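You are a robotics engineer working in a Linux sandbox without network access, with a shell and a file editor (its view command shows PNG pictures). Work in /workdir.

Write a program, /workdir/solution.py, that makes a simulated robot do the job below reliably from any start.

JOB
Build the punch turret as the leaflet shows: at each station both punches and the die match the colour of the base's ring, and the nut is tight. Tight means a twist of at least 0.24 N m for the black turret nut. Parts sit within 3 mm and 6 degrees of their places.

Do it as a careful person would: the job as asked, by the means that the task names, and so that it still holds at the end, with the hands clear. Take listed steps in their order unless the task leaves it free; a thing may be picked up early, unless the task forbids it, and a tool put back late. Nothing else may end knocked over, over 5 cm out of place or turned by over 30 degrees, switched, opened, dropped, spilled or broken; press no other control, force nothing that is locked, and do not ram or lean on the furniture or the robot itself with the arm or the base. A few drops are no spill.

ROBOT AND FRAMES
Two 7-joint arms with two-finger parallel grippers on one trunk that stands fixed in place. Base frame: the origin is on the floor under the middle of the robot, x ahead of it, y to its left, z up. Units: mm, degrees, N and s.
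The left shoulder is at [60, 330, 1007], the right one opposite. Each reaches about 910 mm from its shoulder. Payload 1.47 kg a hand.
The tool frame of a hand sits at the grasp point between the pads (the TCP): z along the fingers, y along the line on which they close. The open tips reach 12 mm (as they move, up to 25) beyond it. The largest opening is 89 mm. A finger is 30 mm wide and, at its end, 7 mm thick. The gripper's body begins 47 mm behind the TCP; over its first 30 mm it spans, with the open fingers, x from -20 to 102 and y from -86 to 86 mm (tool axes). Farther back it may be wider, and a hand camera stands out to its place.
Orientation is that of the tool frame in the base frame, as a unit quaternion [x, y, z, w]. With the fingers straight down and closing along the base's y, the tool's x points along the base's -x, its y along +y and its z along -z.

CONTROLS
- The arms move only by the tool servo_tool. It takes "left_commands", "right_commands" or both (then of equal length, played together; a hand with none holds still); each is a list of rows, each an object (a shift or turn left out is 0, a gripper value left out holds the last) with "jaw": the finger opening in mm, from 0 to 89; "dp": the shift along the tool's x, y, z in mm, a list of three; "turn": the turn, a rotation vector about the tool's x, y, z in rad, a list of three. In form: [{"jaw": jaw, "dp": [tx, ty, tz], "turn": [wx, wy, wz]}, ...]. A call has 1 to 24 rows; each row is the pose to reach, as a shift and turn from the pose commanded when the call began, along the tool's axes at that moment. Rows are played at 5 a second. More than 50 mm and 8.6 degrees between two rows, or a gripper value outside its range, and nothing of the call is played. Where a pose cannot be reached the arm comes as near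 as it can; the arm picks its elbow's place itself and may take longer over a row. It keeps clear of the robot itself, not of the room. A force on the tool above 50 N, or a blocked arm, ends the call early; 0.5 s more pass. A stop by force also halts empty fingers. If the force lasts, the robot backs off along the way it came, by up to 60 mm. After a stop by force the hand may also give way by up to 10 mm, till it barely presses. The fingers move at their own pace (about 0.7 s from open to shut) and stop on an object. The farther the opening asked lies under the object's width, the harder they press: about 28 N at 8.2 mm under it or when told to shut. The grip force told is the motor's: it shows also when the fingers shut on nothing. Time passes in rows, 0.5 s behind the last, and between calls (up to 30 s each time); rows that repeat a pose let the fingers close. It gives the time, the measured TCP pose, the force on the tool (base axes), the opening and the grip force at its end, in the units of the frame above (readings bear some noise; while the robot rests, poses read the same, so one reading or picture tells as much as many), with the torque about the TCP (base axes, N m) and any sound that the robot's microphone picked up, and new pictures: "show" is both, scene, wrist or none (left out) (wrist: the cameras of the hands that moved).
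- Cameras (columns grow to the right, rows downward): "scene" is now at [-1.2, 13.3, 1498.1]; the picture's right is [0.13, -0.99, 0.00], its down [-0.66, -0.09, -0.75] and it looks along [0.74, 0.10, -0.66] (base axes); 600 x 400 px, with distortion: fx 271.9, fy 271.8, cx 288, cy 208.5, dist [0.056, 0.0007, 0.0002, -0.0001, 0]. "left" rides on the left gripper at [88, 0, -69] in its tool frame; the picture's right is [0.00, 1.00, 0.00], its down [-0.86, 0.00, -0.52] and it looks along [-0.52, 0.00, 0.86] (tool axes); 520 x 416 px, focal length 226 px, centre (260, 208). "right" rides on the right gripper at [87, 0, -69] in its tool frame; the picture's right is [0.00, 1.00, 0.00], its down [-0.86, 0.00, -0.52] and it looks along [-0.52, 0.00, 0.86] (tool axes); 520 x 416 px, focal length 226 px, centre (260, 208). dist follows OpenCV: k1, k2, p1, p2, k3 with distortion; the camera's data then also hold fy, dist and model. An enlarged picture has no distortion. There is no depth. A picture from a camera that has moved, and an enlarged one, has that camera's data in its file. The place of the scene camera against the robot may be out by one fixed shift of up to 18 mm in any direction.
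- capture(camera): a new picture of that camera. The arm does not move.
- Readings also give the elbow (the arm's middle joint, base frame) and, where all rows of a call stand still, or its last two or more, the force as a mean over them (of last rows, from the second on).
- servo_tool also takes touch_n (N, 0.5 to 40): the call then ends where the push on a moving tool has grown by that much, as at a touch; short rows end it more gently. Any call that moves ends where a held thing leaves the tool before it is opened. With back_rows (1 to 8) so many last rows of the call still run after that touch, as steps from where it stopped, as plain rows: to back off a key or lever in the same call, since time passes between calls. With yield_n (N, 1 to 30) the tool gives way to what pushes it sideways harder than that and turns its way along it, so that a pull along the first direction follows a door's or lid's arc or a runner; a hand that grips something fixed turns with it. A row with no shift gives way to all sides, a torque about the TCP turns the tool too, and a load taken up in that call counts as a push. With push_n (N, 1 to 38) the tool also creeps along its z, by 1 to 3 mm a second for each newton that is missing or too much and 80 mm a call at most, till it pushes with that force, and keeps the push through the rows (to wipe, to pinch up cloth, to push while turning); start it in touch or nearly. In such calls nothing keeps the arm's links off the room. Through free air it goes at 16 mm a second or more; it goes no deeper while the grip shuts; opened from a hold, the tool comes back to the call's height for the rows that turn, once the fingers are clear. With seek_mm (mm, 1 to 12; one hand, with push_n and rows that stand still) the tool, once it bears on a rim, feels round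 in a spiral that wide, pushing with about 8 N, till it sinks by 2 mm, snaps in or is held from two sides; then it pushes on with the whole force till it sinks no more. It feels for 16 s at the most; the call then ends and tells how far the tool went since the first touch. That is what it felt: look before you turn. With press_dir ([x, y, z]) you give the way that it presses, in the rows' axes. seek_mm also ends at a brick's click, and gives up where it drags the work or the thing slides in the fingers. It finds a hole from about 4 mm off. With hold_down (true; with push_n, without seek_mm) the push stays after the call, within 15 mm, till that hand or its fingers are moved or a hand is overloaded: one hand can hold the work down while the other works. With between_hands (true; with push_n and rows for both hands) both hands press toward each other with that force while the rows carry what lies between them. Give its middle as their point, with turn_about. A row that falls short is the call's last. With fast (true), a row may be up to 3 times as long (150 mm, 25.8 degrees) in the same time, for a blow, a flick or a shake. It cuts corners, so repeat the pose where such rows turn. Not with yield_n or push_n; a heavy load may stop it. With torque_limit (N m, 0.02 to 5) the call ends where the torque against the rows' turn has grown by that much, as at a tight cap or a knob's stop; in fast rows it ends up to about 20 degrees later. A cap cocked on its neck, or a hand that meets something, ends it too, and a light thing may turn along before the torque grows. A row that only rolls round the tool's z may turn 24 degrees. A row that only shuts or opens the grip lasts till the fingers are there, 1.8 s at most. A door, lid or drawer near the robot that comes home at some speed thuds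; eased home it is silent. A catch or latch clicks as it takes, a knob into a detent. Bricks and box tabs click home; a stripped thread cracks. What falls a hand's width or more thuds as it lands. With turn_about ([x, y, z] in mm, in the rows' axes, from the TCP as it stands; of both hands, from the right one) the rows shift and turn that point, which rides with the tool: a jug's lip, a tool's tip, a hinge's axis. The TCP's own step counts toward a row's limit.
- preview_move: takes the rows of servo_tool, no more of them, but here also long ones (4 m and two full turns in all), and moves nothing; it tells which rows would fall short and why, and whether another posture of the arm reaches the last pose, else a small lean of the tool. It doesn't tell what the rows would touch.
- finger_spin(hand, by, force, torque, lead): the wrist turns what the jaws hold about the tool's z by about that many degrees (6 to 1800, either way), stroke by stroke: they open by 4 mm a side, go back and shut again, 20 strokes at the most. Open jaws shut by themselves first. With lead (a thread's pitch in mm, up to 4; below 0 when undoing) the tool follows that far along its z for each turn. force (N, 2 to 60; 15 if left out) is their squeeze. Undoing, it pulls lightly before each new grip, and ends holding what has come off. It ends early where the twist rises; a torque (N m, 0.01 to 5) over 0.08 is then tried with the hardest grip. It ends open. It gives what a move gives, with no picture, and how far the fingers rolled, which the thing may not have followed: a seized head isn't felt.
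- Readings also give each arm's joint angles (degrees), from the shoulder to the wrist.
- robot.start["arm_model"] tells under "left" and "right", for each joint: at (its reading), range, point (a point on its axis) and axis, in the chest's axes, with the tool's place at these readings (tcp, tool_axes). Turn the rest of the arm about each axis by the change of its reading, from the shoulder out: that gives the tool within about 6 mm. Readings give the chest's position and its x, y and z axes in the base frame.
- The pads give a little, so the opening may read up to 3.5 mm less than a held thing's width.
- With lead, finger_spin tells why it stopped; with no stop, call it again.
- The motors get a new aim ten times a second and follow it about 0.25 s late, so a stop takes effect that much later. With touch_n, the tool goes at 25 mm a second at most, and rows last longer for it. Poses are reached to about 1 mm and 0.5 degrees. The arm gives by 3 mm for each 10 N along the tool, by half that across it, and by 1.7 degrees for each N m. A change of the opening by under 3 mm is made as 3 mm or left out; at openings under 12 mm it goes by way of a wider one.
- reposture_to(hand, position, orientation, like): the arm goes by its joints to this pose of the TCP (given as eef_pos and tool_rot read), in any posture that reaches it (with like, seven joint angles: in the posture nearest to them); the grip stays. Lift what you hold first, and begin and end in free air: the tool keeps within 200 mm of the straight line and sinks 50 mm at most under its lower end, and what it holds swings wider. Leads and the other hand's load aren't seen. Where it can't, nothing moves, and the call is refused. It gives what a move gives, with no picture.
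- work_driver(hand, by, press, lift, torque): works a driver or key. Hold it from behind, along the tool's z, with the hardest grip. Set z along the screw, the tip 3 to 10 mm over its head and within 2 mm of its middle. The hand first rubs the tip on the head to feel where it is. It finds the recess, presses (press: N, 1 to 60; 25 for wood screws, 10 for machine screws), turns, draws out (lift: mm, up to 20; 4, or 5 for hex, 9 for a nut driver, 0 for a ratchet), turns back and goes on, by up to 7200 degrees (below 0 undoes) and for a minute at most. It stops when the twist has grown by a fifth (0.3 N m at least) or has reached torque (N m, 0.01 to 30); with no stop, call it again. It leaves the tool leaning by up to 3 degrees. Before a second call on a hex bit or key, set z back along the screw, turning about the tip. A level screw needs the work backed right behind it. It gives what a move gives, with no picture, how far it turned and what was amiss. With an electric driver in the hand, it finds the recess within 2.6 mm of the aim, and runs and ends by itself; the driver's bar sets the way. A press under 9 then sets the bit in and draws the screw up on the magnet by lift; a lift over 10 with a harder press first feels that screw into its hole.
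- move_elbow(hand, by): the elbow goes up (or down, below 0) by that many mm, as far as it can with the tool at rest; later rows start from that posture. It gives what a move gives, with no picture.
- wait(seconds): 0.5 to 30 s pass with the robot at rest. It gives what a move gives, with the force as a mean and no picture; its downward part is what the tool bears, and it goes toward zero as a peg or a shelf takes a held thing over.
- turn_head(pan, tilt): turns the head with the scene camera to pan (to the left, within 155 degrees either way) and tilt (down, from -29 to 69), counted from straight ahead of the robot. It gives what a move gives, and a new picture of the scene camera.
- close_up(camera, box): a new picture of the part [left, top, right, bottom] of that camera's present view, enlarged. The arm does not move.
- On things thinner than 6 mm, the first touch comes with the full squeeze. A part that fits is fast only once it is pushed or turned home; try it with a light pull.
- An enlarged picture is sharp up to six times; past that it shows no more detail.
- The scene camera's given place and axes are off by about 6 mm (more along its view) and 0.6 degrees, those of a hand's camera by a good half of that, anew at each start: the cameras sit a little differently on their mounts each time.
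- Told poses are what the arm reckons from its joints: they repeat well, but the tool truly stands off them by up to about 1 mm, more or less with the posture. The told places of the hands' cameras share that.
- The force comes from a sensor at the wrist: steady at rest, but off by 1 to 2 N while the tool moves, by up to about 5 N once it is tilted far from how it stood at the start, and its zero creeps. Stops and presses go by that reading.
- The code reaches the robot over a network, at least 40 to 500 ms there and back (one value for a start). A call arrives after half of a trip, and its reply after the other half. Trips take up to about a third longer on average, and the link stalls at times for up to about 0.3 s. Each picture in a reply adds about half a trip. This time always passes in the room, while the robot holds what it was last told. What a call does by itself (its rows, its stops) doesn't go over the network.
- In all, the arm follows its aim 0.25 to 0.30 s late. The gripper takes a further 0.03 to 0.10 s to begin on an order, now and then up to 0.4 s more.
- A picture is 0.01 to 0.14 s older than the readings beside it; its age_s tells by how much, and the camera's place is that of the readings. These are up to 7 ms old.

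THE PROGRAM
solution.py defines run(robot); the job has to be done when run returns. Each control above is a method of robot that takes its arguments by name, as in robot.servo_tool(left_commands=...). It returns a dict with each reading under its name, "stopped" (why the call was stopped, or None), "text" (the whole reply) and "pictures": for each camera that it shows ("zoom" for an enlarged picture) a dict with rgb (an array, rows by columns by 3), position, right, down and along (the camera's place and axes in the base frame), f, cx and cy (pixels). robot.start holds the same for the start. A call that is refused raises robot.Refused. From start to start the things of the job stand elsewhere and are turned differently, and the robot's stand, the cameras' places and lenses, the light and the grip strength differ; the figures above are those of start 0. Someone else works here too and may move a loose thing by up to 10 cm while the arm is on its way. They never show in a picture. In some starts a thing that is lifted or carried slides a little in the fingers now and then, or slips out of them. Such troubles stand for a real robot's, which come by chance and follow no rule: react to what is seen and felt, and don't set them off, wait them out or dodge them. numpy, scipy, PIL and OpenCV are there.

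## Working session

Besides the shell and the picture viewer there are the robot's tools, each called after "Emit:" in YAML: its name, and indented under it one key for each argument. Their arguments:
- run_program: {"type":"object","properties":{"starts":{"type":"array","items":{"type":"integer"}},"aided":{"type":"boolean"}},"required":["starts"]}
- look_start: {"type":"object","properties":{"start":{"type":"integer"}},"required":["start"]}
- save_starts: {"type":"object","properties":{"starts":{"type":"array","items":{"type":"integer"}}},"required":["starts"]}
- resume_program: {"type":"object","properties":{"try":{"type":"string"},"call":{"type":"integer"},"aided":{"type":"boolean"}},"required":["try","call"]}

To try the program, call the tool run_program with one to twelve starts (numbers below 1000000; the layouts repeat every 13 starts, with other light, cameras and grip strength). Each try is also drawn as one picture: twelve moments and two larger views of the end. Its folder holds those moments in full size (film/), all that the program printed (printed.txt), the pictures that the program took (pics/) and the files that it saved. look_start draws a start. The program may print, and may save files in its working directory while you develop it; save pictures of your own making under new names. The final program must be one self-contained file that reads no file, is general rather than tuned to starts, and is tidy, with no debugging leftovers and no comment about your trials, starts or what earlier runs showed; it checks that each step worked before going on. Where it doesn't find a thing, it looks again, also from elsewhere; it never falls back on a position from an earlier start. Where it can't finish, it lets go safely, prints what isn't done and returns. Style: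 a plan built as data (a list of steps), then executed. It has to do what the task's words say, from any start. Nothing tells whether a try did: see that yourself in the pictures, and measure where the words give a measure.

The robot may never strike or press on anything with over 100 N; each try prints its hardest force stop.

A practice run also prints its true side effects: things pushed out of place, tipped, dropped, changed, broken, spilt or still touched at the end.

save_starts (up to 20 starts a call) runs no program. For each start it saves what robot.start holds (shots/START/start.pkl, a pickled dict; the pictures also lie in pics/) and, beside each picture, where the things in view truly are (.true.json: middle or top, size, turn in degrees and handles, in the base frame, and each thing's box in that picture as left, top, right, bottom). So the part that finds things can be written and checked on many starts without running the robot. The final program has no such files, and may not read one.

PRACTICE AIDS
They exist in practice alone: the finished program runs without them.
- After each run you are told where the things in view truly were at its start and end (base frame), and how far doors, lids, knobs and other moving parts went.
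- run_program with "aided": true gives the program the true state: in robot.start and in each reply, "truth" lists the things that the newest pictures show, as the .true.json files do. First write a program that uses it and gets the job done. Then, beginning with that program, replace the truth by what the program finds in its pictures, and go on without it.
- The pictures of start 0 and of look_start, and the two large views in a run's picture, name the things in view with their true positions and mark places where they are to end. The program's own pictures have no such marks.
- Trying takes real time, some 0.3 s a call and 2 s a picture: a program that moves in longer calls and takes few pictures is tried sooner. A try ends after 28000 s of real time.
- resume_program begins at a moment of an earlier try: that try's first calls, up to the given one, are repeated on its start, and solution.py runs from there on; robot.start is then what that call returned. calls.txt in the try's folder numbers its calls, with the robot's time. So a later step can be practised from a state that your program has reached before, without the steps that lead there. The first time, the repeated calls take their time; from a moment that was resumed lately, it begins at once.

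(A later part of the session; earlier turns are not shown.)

```bash
cd /workdir && ls -la . src dev && wc -l src/* dev/* && cat src/00_head.py src/10_parts.py
```

```text
.:
total 68
drwxr-xr-x  9 agent agent  4096 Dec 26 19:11 .
drwxr-xr-x 22 root  root   4096 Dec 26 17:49 ..
drwxr-xr-x  2 agent agent  4096 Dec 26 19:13 __pycache__
drwxr-xr-x  2 agent agent  4096 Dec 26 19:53 dev
drwxr-xr-x  2 agent agent  4096 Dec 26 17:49 pics
drwxr-xr-x 24 agent agent  4096 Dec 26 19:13 runs
drwxr-xr-x 15 agent agent  4096 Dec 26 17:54 shots
-rw-r--r--  1 agent agent 31519 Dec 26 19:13 solution.py
drwxr-xr-x  2 agent agent  4096 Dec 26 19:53 src
drwxr-xr-x  3 agent agent  4096 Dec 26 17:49 start0

dev:
total 8016
drwxr-xr-x 2 agent agent    4096 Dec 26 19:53 .
drwxr-xr-x 9 agent agent    4096 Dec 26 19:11 ..
-rw-r--r-- 1 agent agent 1979726 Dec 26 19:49 a.png
-rw-r--r-- 1 agent agent   11934 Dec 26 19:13 aided_job.py
-rw-r--r-- 1 agent agent  685312 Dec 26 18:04 b.png
-rw-r--r-- 1 agent agent 1296200 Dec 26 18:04 c.png
-rw-r--r-- 1 agent agent    1470 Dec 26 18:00 grid.py
-rw-r--r-- 1 agent agent    3639 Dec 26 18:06 ik.py
-rw-r--r-- 1 agent agent    1289 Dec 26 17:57 kin.py
-rw-r--r-- 1 agent agent     821 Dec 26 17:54 lay.py
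-rw-r--r-- 1 agent agent     956 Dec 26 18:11 lf.py
-rw-r--r-- 1 agent agent    1508 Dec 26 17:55 lib0.py
-rw-r--r-- 1 agent agent    2245 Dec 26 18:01 lib1.py
-rw-r--r-- 1 agent agent     671 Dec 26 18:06 lib2.py
-rw-r--r-- 1 agent agent 2084501 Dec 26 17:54 m0.png
-rw-r--r-- 1 agent agent 2016853 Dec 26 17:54 m1.png
-rw-r--r-- 1 agent agent    1288 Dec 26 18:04 m1.py
-rw-r--r-- 1 agent agent    3708 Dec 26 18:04 m2.py
-rw-r--r-- 1 agent agent    3483 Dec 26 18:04 meas.py
-rw-r--r-- 1 agent agent     113 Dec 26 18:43 mk.sh
-rw-r--r-- 1 agent agent     606 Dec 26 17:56 mont.py
-rw-r--r-- 1 agent agent     872 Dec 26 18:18 o0
-rw-r--r-- 1 agent agent     892 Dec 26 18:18 o1
-rw-r--r-- 1 agent agent     391 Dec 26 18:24 off.py
-rw-r--r-- 1 agent agent    2991 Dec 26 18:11 plan0.py
-rw-r--r-- 1 agent agent    2276 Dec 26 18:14 plan1.py
-rw-r--r-- 1 agent agent    2165 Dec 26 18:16 plan2.py
-rw-r--r-- 1 agent agent    2159 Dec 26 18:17 plan3.py
-rw-r--r-- 1 agent agent     533 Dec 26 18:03 showlog.py
-rw-r--r-- 1 agent agent    1046 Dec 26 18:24 t1.py
-rw-r--r-- 1 agent agent    1046 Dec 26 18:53 t2.py
-rw-r--r-- 1 agent agent     481 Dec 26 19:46 t3.py
-rw-r--r-- 1 agent agent     590 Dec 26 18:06 t_ik.py
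-rw-r--r-- 1 agent agent     940 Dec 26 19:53 v1.py
-rw-r--r-- 1 agent agent    2643 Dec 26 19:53 vis.py
-rw-r--r-- 1 agent agent     958 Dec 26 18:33 x1.py

src:
total 48
drwxr-xr-x 2 agent agent 4096 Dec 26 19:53 .
drwxr-xr-x 9 agent agent 4096 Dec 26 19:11 ..
-rw-r--r-- 1 agent agent 2131 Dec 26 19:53 00_head.py
-rw-r--r-- 1 agent agent 6559 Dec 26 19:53 10_parts.py
-rw-r--r-- 1 agent agent 3639 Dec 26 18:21 20_kin.py
-rw-r--r-- 1 agent agent 2559 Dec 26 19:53 25_shape.py
-rw-r--r-- 1 agent agent 8671 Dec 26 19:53 27_view.py
-rw-r--r-- 1 agent agent 8135 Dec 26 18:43 30_arm.py
     81 src/00_head.py
    123 src/10_parts.py
     67 src/20_kin.py
     48 src/25_shape.py
    155 src/27_view.py
    153 src/30_arm.py
  14463 dev/a.png
    149 dev/aided_job.py
   3626 dev/b.png
   6849 dev/c.png
     20 dev/grid.py
     67 dev/ik.py
     23 dev/kin.py
     17 dev/lay.py
      9 dev/lf.py
     27 dev/lib0.py
     36 dev/lib1.py
     10 dev/lib2.py
   7875 dev/m0.png
   8116 dev/m1.png
     22 dev/m1.py
     45 dev/m2.py
     57 dev/meas.py
      1 dev/mk.sh
     10 dev/mont.py
      5 dev/o0
      5 dev/o1
      8 dev/off.py
     41 dev/plan0.py
     33 dev/plan1.py
     31 dev/plan2.py
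     31 dev/plan3.py
      7 dev/showlog.py
     20 dev/t1.py
     22 dev/t2.py
      9 dev/t3.py
      8 dev/t_ik.py
     16 dev/v1.py
     39 dev/vis.py
     20 dev/x1.py
  42344 total
"""Builds the punch turret in the leaflet's order with a two-armed robot.

Units are mm, degrees and N.  A hand's attitude is given by its heading (the compass direction in which
the fingers point) and its tilt from straight down, with the hand camera on top.
"""
from collections import namedtuple
from functools import lru_cache
from itertools import product

import cv2
import numpy as np
from scipy.spatial.transform import Rotation as Rot

UP = np.array([0.0, 0.0, 1.0])


class Setback(Exception):
    """A step went wrong in a way that a fresh look and another attempt may mend."""


def unit(v):
    return v / np.maximum(np.linalg.norm(v, axis=-1, keepdims=True), 1e-9)


def compass(angle):
    angle = np.radians(angle)
    return np.stack([np.cos(angle), np.sin(angle), 0.0 * angle], -1)


def bearing(v):
    return np.degrees(np.arctan2(v[1], v[0]))


def wrap(angle, period=360.0):
    return (angle + period / 2) % period - period / 2


def turn(vector):
    """Rotation matrix of a rotation vector in degrees."""
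    return Rot.from_rotvec(np.radians(vector)).as_matrix()


def turn_of(rot):
    return np.degrees(Rot.from_matrix(rot).as_rotvec())


def attitude(heading, tilt):
    ahead, c, s = compass(heading), np.cos(np.radians(tilt)), np.sin(np.radians(tilt))
    x, z = c * ahead + s * UP, s * ahead - c * UP
    return np.array([x, np.cross(z, x), z]).T


class Pose:
    """A rigid placement: position p and rotation matrix rot."""

    def __init__(self, p, rot=np.eye(3)):
        self.p, self.rot = np.array(p, float), rot

    def __call__(self, points):
        return np.asarray(points, float) @ self.rot.T + self.p

    def __mul__(self, other):
        return Pose(self(other.p), self.rot @ other.rot)

    def inverse(self):
        return Pose(-self.rot.T @ self.p, self.rot.T)

    def shifted(self, step):
        return Pose(self.p + step, self.rot)

    @property
    def axis(self):
        return self.rot[:, 2]

    @property
    def yaw(self):
        return bearing(self.rot[:, 0])

    @property
    def lean(self):
        return np.degrees(np.arccos(np.clip(self.rot[2, 2], -1, 1)))
STATION_RADIUS = 47.0
STATIONS = np.array([compass(45 + 90 * k) * STATION_RADIUS for k in range(4)])
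TIP_RADIUS = {'red': 5.5, 'green': 3.5}
PLATES = ('base', 'die table', 'guide')
REVERSIBLE = ('spacer', 'nut')

# solids: stacked cylinders (radius, bottom, top), measured from the foot; outline: the cue that tells it
# from its background; circles and holes: (radius, height, cue inside or outside), round its axis or round
# each station; band: bottom and top of the coloured band on its wall; square: height of the square hole.
Shape = namedtuple('Shape', 'solids outline circles holes band square', defaults=((), (), None, None))


@lru_cache(maxsize=None)
def shape_of(kind, colour):
    tip = TIP_RADIUS.get(colour, 0)
    return {
        'base': Shape([(76, 0, 28), (18, 28, 79), (12.8, 79, 201), (5, 201, 216)], None,
                      holes=[(20.5, 28, '+ring'), (14.3, 28, '-ring')]),
        'lower punch': Shape([(12.5, 0, 7), (9.5, 7, 71), (tip, 71, 90)], 'any', band=(33, 53)),
        'die table': Shape([(68, 0, 26), (18, 26, 49)], 'any', holes=[(15.1, 26, '+any')], square=49),
        'die': Shape([(14.5, 0, 22)], 'any', [(13.5, 22, f'+{colour}'), (8.74, 22, f'-{colour}')],
                     band=(7.75, 12.9)),
        'spacer': Shape([(18, 0, 42)], 'any', [(r, z, cue) for z in (0, 42)
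                                               for r, cue in ((17.9, '+brass'), (13.2, '-brass'))]),
        'guide': Shape([(68, 0, 22), (18, 22, 36)], 'blue', [(18, 36, '+any')], [(9.8, 22, '+any')], square=36),
        'nut': Shape([(17.5, 0, 16)], 'dark', [(5.3, 0, '+any'), (5.3, 16, '+any')]),
        'upper punch': Shape([(tip, 0, 16), (9.5, 16, 85), (12.5, 85, 95)], 'dark', [(9.5, 95, f'+{colour}')],
                             band=(40, 58)),
    }[kind]


class Part:
    """A thing of the kit and where it is believed to be: its foot, with its axis along z."""

    def __init__(self, kind, colour=None, pose=None):
        self.kind, self.colour, self.pose = kind, colour, pose
        self.shape = shape_of(kind, colour)
        self.height = self.shape.solids[-1][2]
        self.radius = max(r for r, _, _ in self.shape.solids)
        self.fitted = False

    def __str__(self):
        return f'{self.colour} {self.kind}' if self.colour else self.kind

    def at(self, pose):
        return Part(self.kind, self.colour, pose)

    @property
    def middle(self):
        return self.pose(UP * self.height / 2)

    def hull(self):
        """Points on its surface, in its own frame."""
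        ring = compass(np.arange(0, 360, 20))
        return np.vstack([ring * r + z * UP for r, bottom, top in self.shape.solids for z in (bottom, top)])

    def columns(self):
        """Upright columns (x, y, radius, top) that contain it."""
        if self.pose.lean < 10:
            return [(*self.pose.p[:2], r, self.pose.p[2] + top) for r, _, top in self.shape.solids]
        return [(*p[:2], r, p[2] + r) for r, bottom, top in self.shape.solids
                for p in self.pose(np.linspace(bottom, top, 6)[:, None] * UP)]

    def hides(self, points, eye):
        """Which of the points it hides from an eye."""
        back = self.pose.inverse()
        start = back(points)
        ray = back(eye) - start
        radius, bottom, top = np.array(self.shape.solids, float).T[:, :, None]
        rise = np.where(abs(ray[:, 2]) < 1e-6, 1e-6, ray[:, 2])
        ends = (np.array([bottom + 0.3, top - 0.3]) - start[:, 2]) / rise
        enter, leave = np.maximum(ends.min(0), 0), np.minimum(ends.max(0), 1)
        nearest = -(start[:, :2] * ray[:, :2]).sum(1) / ((ray[:, :2] ** 2).sum(1) + 1e-9)
        passing = start[:, :2] + np.clip(nearest, enter, leave)[..., None] * ray[:, :2]
        return ((enter < leave) & (np.linalg.norm(passing, axis=-1) < radius - 0.3)).any(0)

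    def edges(self, eye):
        """The edges that face an eye, as rows of point, direction, way to the cue's side, and cue."""
        eye, shape, rows = self.pose.inverse()(eye), self.shape, []

        def add(points, along, across, cue):
            channel, sign = CUES[cue]
            rows.append(np.column_stack([*np.broadcast_arrays(points, along, sign * across),
                                         np.full(len(points), channel)]))

        def spokes(radius):
            return compass(np.linspace(0, 360, int(np.clip(3 * radius, 16, 72)), endpoint=False))

        def circle(out, radius, centre, across, cue):
            add(centre + out * radius, np.cross(UP, out), across, cue)

        def walls(radius, bottom, top, cue):
            half = np.degrees(np.arccos(min(1, radius / np.hypot(*eye[:2]))))
            heights = np.arange(bottom + 1.5, top - 1, 2.5)[:, None] * UP
            for out in compass(bearing(eye) + np.array([half, -half])) if half > 25 else ():
                add(out * radius + heights, UP, -out, cue)

        for radius, bottom, top in shape.solids if shape.outline else ():
            out = spokes(radius)
            walls(radius, bottom, top, shape.outline)
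            for z, face_seen in ((bottom, eye[2] < bottom), (top, eye[2] > top)):
                wall_seen = out @ eye > radius
                shown = wall_seen | face_seen if shape.outline == 'any' else wall_seen != face_seen
                inward = -out[shown] * radius + UP * ((bottom + top) / 2 - z)
                circle(out[shown], radius, z * UP, inward, shape.outline)
        for marks, centres in ((shape.circles, [np.zeros(3)]), (shape.holes, STATIONS)):
            for (radius, z, cue), centre in product(marks, centres):
                if (eye[2] > z) == (z > 0):
                    out = spokes(radius)
                    circle(out, radius, centre + z * UP, -out if cue[0] == '+' else out, cue[1:])
        if shape.band:
            radius = next(r for r, _, top in shape.solids if top > shape.band[1])
            out = spokes(radius)
            out = out[(unit(eye - out * radius - shape.band[1] * UP) * out).sum(1) > 0.12]
            walls(radius, *shape.band, self.colour)
            for z, way in zip(shape.band, (UP, -UP)):
                circle(out, radius, z * UP, way, self.colour)
        for out in compass(np.arange(0, 360, 90)) if shape.square else ():
            side = np.cross(UP, out)
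            add(out * 10.3 + shape.square * UP + np.linspace(-8, 8, 9)[:, None] * side, side, out, 'any')
        rows = np.vstack(rows)
        return np.column_stack([self.pose(rows[:, :3]), rows[:, 3:6] @ self.pose.rot.T,
                                rows[:, 6:9] @ self.pose.rot.T, rows[:, 9]])
```

```bash
cd /workdir && cat src/20_kin.py src/25_shape.py src/27_view.py
```

```text
class Kinematics:
    """Forward and closed-form inverse kinematics of one arm; joint 7 is the free parameter."""

    def __init__(self, start, side):
        model = start['arm_model'][side]
        chest = np.array(start['chest position'], float)
        self.at = np.radians(model['at'])
        self.low, self.high = np.radians(model['range']).T
        self.points = np.array(model['point']) + chest
        self.axes = unit(np.array(model['axis'], float))
        self.tcp = np.array(model['tcp']) + chest
        self.tool = Rot.from_matrix(np.array(model['tool_axes']).T).as_matrix()
        tcp, _, points, axes = self.forward(np.zeros(7))
        self.shoulder = points[0]
        self.sense = np.sign(axes[0, 2])
        self.upper = (points[3] - points[0])[[0, 2]]
        self.fore = (points[5] - points[3])[[0, 2]]
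        self.hand = (tcp - points[5])[[0, 2]]

    def forward(self, q):
        rot, shift, points, axes = np.eye(3), np.zeros(3), [], []
        turns = Rot.from_rotvec(self.axes * (q - self.at)[:, None]).as_matrix()
        for point, axis, turn in zip(self.points, self.axes, turns):
            points.append(rot @ point + shift)
            axes.append(rot @ axis)
            shift = shift + rot @ (point - turn @ point)
            rot = rot @ turn
        return rot @ self.tcp + shift, rot @ self.tool, np.array(points), np.array(axes)

    def postures(self, p, rot):
        """All postures (rad) for a pose, with their elbows, wrists and spare reach."""
        roll = np.tile(np.radians(np.arange(-170, 171, 2.5)), 2)
        branch = np.repeat([1, -1], len(roll) // 2)
        z = rot[:, 2]
        x6 = -np.cos(roll)[:, None] * rot[:, 0] + np.sin(roll)[:, None] * rot[:, 1]
        y6 = np.cross(z, x6)
        wrist = p - self.hand[1] * z - self.hand[0] * x6
        span = np.linalg.norm(wrist - self.shoulder, axis=1)
        d = (wrist - self.shoulder) / span[:, None]
        a, b = np.hypot(*self.upper), np.hypot(*self.fore)
        bend = (span ** 2 - a * a - b * b) / (2 * a * b)
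        q4 = np.arccos(np.clip(bend, -1, 1)) + np.arctan2(*self.upper) - np.arctan2(*self.fore)
        c4, s4 = np.cos(q4), np.sin(q4)
        chord = np.arctan2(self.upper[0] + c4 * self.fore[0] + s4 * self.fore[1],
                           self.upper[1] - s4 * self.fore[0] + c4 * self.fore[1])
        cone = q4 - chord
        along = (y6 * d).sum(1)
        e1 = unit(y6 - along[:, None] * d)
        k = -along / (np.tan(cone) * np.sqrt(1 - along ** 2) + 1e-9)
        side = k[:, None] * e1 + (branch * np.sqrt(np.clip(1 - k * k, 0, 1)))[:, None] * np.cross(d, e1)
        z3 = np.cos(chord)[:, None] * d - np.sin(chord)[:, None] * side
        x3 = np.sin(chord)[:, None] * d + np.cos(chord)[:, None] * side
        y3 = np.cross(z3, x3)
        z4 = c4[:, None] * z3 + s4[:, None] * x3
        x4 = np.cross(y3, z4)
        q5 = np.arctan2(-(y6 * x4).sum(1), (y6 * y3).sum(1))
        q6 = np.arctan2(np.cross(y6, z4) @ z, z4 @ z)
        elbow = self.shoulder + self.upper[0] * x3 + self.upper[1] * z3
        found = []
        for s in (1, -1):
            q = np.stack([self.sense * np.arctan2(s * z3[:, 1], s * z3[:, 0]),
                          s * np.arccos(np.clip(z3[:, 2], -1, 1)),
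                          self.sense * np.arctan2(s * y3[:, 2], -s * x3[:, 2]),
                          q4, self.sense * q5, q6, self.sense * roll], 1)
            good = (abs(bend) < 1) & (abs(k) < 1) & ((q > self.low) & (q < self.high)).all(1)
            found.append((q[good], elbow[good], wrist[good], (a + b - span)[good]))
        return [np.concatenate(column) for column in zip(*found)]
PAD_MIDDLE = np.array([0.0, 0.0, 4.5])

# The gripper as tapered blocks in the tool frame: middle and half size at either end.
BODY_BLOCKS = np.array([((0, 0, -47), (21, 48, 0), (0, 0, -160), (38, 48, 0)),
                        ((0, 0, -160), (40, 48, 0), (0, 0, -200), (42, 48, 0)),
                        ((-46, 0, -85), (11, 18, 0), (-46, 0, -122), (11, 18, 0)),
                        ((86, 0, -72), (15, 14, 0), (97, 0, -94), (15, 14, 0)),
                        ((80, 0, -97), (0, 5, 6), (35, 0, -125), (0, 5, 6))], float)


def finger_blocks(jaw):
    gap = jaw / 2
    tip = np.sqrt(55 ** 2 - (gap - 8) ** 2) - 30
    finger = np.array([((0, gap + 3.5, tip), (15, 3.5, 0), (0, gap + 3.5, tip - 40), (15, 3.5, 0)),
                       ((0, gap + 11, tip - 10), (9, 4, 0), (0, gap + 11, tip - 42), (9, 4, 0)),
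                       ((0, gap + 12, tip - 42), (15, 8, 0), (0, 22, -60), (15, 8, 0)),
                       ((0, gap + 15, tip - 48), (8, 0, 9), (0, min(gap + 53, 86), tip - 72 - gap / 4), (8, 0, 9))])
    return np.concatenate([finger, finger * [[1, -1, 1], [1, 1, 1], [1, -1, 1], [1, 1, 1]]])


@lru_cache(maxsize=None)
def hand_points(jaw):
    """Points on the gripper's surface, for clearance checks."""
    points = []
    for start, start_half, end, end_half in (*finger_blocks(jaw), *BODY_BLOCKS):
        pitch = 5 if start[2] > -45 else 9
        for t in np.linspace(0, 1, int(np.linalg.norm(end - start) / pitch) + 2):
            half = start_half + (end_half - start_half) * t
            ticks = [np.linspace(-1, 1, int(2 * h / pitch) + 2) if h else [0.0] for h in half]
            grid = np.stack(np.meshgrid(*ticks), -1).reshape(-1, 3)
            if 0 < t < 1:
                grid = grid[abs(grid).max(1) == 1]
            points.append(start + (end - start) * t + grid * half)
    return np.vstack(points)


def gaps(points, columns):
    """Distance of each point from the nearest upright column (x, y, radius, top)."""
    out = np.hypot(points[:, None, 0] - columns[:, 0], points[:, None, 1] - columns[:, 1]) - columns[:, 2]
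    over = points[:, None, 2] - columns[:, 3]
    return np.where((out > 0) & (over > 0), np.hypot(out, over), np.maximum(out, over)).min(1)


def link_gaps(tool, elbows, wrists, columns):
    """Clearance of forearm and wrist, for each of several postures."""
    knuckle = tool([0, 0, -235])
    balls = [wrists + (elbows - wrists) * t for t in (0, 0.15, 0.3, 0.5, 0.75, 1)] + [(wrists + knuckle) / 2]
    return gaps(np.vstack(balls), columns).reshape(len(balls), -1).min(0) - 60
# A cue names the channel in which an edge shows, and its sign there: log brightness, red against green,
# blue against yellow, and either ring colour.  The last one stands for a step in any channel.
CUES = {'dark': (0, -1), 'red': (1, 1), 'green': (1, -1), 'blue': (2, 1), 'brass': (2, -1), 'ring': (3, 1),
        'any': (4, 1)}
FAINTEST_STEP = np.array([0.016, 4.5, 4.0, 4.5], np.float32)
CUE_WEIGHT = np.array([1.0, 2.5, 1.5, 2.5, 1.0])
DIRECTIONS = 16


class View:
    """A picture, reduced by some factor, with its camera; mount corrects the camera's told pose."""

    def __init__(self, picture, mount, reduce=1.0, tool=None, jaw=0):
        axes = np.array([picture['right'], picture['down'], picture['along']]).T
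        self.told, self.mount = Pose(picture['position'], Rot.from_matrix(axes).as_matrix()), mount
        rgb = cv2.resize(np.float32(picture['rgb']), None, fx=1 / reduce, fy=1 / reduce, interpolation=cv2.INTER_AREA)
        self.f, self.centre = picture['f'] / reduce, np.array([picture['cx'], picture['cy']]) / reduce - 0.5
        self.size = np.array(rgb.shape[1::-1])
        r, g, b = cv2.split(cv2.GaussianBlur(rgb, (0, 0), 0.9))
        tint = r + b - 2 * g
        self.channels = np.dstack([np.log((r + g + b) / 3 + 15), tint, b - r, abs(tint)]) / FAINTEST_STEP
        self.free = np.zeros(rgb.shape[:2], np.uint8)
        self.free[3:-3, 3:-3] = 1
        self.maps = {}
        if tool is not None:
            self.mask_fingers(tool, jaw)

    @property
    def camera(self):
        return self.told * self.mount

    def project(self, points):
        seen = self.camera.inverse()(points)
        return self.centre + self.f * seen[..., :2] / np.maximum(seen[..., 2:], 1)

    def rays(self, pixels):
        flat = (np.asarray(pixels) - self.centre) / self.f
        return np.concatenate([flat, np.ones_like(flat[..., :1])], -1) @ self.camera.rot.T

    def pixel_size(self, point):
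        return max(self.camera.inverse()(point)[2], 1) / self.f

    def shows(self, pixels):
        x, y = np.clip(np.round(pixels), 0, self.size - 1).astype(int).T
        return self.free[y, x] > 0

    def sample(self, pixels):
        return cv2.remap(self.channels, np.float32(pixels), None, cv2.INTER_LINEAR, borderMode=cv2.BORDER_REPLICATE)

    def mask_fingers(self, tool, jaw):
        corners = np.array(list(product((-1, 1), repeat=3)))
        for start, start_half, end, end_half in finger_blocks(jaw):
            points = np.vstack([start + corners * (start_half + 0.8), end + corners * (end_half + 0.8)])
            outline = cv2.convexHull(np.int32(self.project(tool(points))))
            cv2.fillConvexPoly(self.free, outline, 0)

    def edges(self, parts, others):
        """The visible edge points of some parts: points, pixels, normals in the picture, and cues."""
        eye = self.camera.p
        rows = np.vstack([part.edges(eye) for part in parts])
        rows = rows[self.shows(self.project(rows[:, :3]))]
        for part in (*parts, *others):
            rows = rows[~part.hides(rows[:, :3], eye)]
        points, pixels = rows[:, :3], self.project(rows[:, :3])
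        normals = unit(self.project(points + 0.1 * rows[:, 3:6]) - pixels)[:, ::-1] * [1, -1]
        side = ((self.project(points + 0.02 * rows[:, 6:9]) - pixels) * normals).sum(1)
        return points, pixels, normals * np.where(side < 0, -1, 1)[:, None], rows[:, 9].astype(int)

    def response(self, cue, direction):
        """How well each pixel's surroundings show an edge of one cue and direction, from 0 to 1."""
        if not self.maps:
            gx, gy = (cv2.Sobel(self.channels, cv2.CV_32F, *order) / 8 for order in ((1, 0), (0, 1)))
            length = np.maximum(np.hypot(gx, gy), 1.5)
            self.maps['gradient'] = gx / length, gy / length
        if (cue, direction) not in self.maps:
            gx, gy = self.maps['gradient']
            c, s, _ = np.float32(compass(direction * 360 / DIRECTIONS))
            fit = abs(c * gx[..., :3] + s * gy[..., :3]).max(2) if cue == 4 else c * gx[..., cue] + s * gy[..., cue]
            self.maps[cue, direction] = cv2.dilate(np.maximum(fit, 0) ** 5, np.ones((3, 3)))
        return self.maps[cue, direction]

    def best_shift(self, parts, others, reach):
        """Slides the parts' edges over the picture; gives the best match and its shift at constant height."""
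        _, pixels, normals, cues = self.edges(parts, others)
        if len(cues) < 15:
            return 0.0, np.zeros(3)
        middle = parts[0].middle
        n = int(reach / self.pixel_size(middle)) + 1
        total = np.zeros((2 * n + 1, 2 * n + 1), np.float32)
        directions = np.round(bearing(normals.T) * DIRECTIONS / 360).astype(int) % DIRECTIONS
        for (x, y), cue, direction in zip(np.round(pixels).astype(int), cues, directions):
            patch = self.response(cue, direction)[max(y - n, 0):y + n + 1, max(x - n, 0):x + n + 1]
            top, left = max(n - y, 0), max(n - x, 0)
            total[top:top + patch.shape[0], left:left + patch.shape[1]] += np.float32(CUE_WEIGHT[cue]) * patch
        _, best, _, where = cv2.minMaxLoc(cv2.GaussianBlur(total, (0, 0), 0.8))
        ray = self.rays(self.project(middle) + where - n)
        shift = self.camera.p + ray * (middle[2] - self.camera.p[2]) / min(ray[2], -0.1) - middle
        return best / CUE_WEIGHT[cues].sum(), shift

    def measure(self, parts, others, window):
        """Finds the picture's edges near the parts': points, normals of the edges' sight planes, weights."""
        points, pixels, normals, cues = self.edges(parts, others)
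        if not len(cues):
            return points, points, np.zeros(0), np.zeros(0, bool)
        n = int(max(window / self.pixel_size(parts[0].middle), 2.5)) + 1
        profiles = self.sample(pixels[:, None] + normals[:, None] * np.arange(-n - 2, n + 3)[:, None])
        steps = (profiles[:, 2:] - profiles[:, :-2]) / 2
        steps = np.dstack([steps, np.linalg.norm(steps[..., :3], axis=2)])[np.arange(len(cues)), :, cues]
        before, here, after = steps[:, :-2], steps[:, 1:-1], steps[:, 2:]
        peaks = (here >= before) & (here > after) & (here > 1)
        nearness = np.exp(-(np.arange(-n, n + 1) / n) ** 2)
        best = np.arange(len(cues)), np.argmax(peaks * np.sqrt(abs(here)) * nearness, 1)
        bend = np.minimum(before[best] - 2 * here[best] + after[best], -1e-6)
        offsets = best[1] - n + np.clip((before[best] - after[best]) / (2 * bend), -1, 1)
        found = pixels + normals * offsets[:, None]
        planes = unit(np.cross(self.rays(found), self.rays(found + normals[:, ::-1] * [1, -1])))
        return points, planes, CUE_WEIGHT[cues], peaks[best]


Match = namedtuple('Match', 'score support')


def align(parts, views, others, slack, window=2.5, mount_slack=None):
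    """Moves the parts as one body onto their edges in the views and tells how well they match.

    slack is the expected error of their pose (three shifts, three turns); with mount_slack the views' common
    camera mount is estimated too.  The match is the share of the visible edges found, and how many are visible.
    """
    pivot, mount = parts[0].middle, views[0].mount
    slack = np.concatenate([slack, np.full(6, 1e-6) if mount_slack is None else mount_slack])
    stiffness = (slack * np.tile(np.repeat([1, np.pi / 180], 3), 2)) ** -2.0
    total = np.zeros(12)
    for share in (1, 1, 0.7, 0.5, 0.35, 0.35):
        normal, pull = np.diag(stiffness), -stiffness * total
        hits = visible = 0.0
        for view in views:
            points, planes, weights, found = view.measure(parts, others, window * share)
            arms, rot = points - view.camera.p, view.camera.rot
            miss = (planes * arms).sum(1)
            grain = max(0.3, 0.6 * view.pixel_size(pivot))
            rows = np.hstack([planes, np.cross(points - pivot, planes), -planes @ rot, -np.cross(arms, planes) @ rot])
            trust = found * weights / (1 + (miss / max(grain, window * share / 2)) ** 2) ** 2 / grain ** 2 / 4
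            normal += rows.T @ (rows * trust[:, None])
            pull -= rows.T @ (trust * miss)
            hits += weights[found & (abs(miss) < 2 * grain)].sum()
            visible += weights.sum()
        step = np.linalg.solve(normal, pull)
        total += step
        change = Pose(pivot + step[:3], turn(np.degrees(step[3:6]))) * Pose(-pivot)
        for part in parts:
            part.pose = change * part.pose
        if mount_slack is not None:
            moved = mount * Pose(step[6:9], turn(np.degrees(step[9:])))
            mount.p, mount.rot = moved.p, moved.rot
    return Match(hits / max(visible, 60), visible)
```

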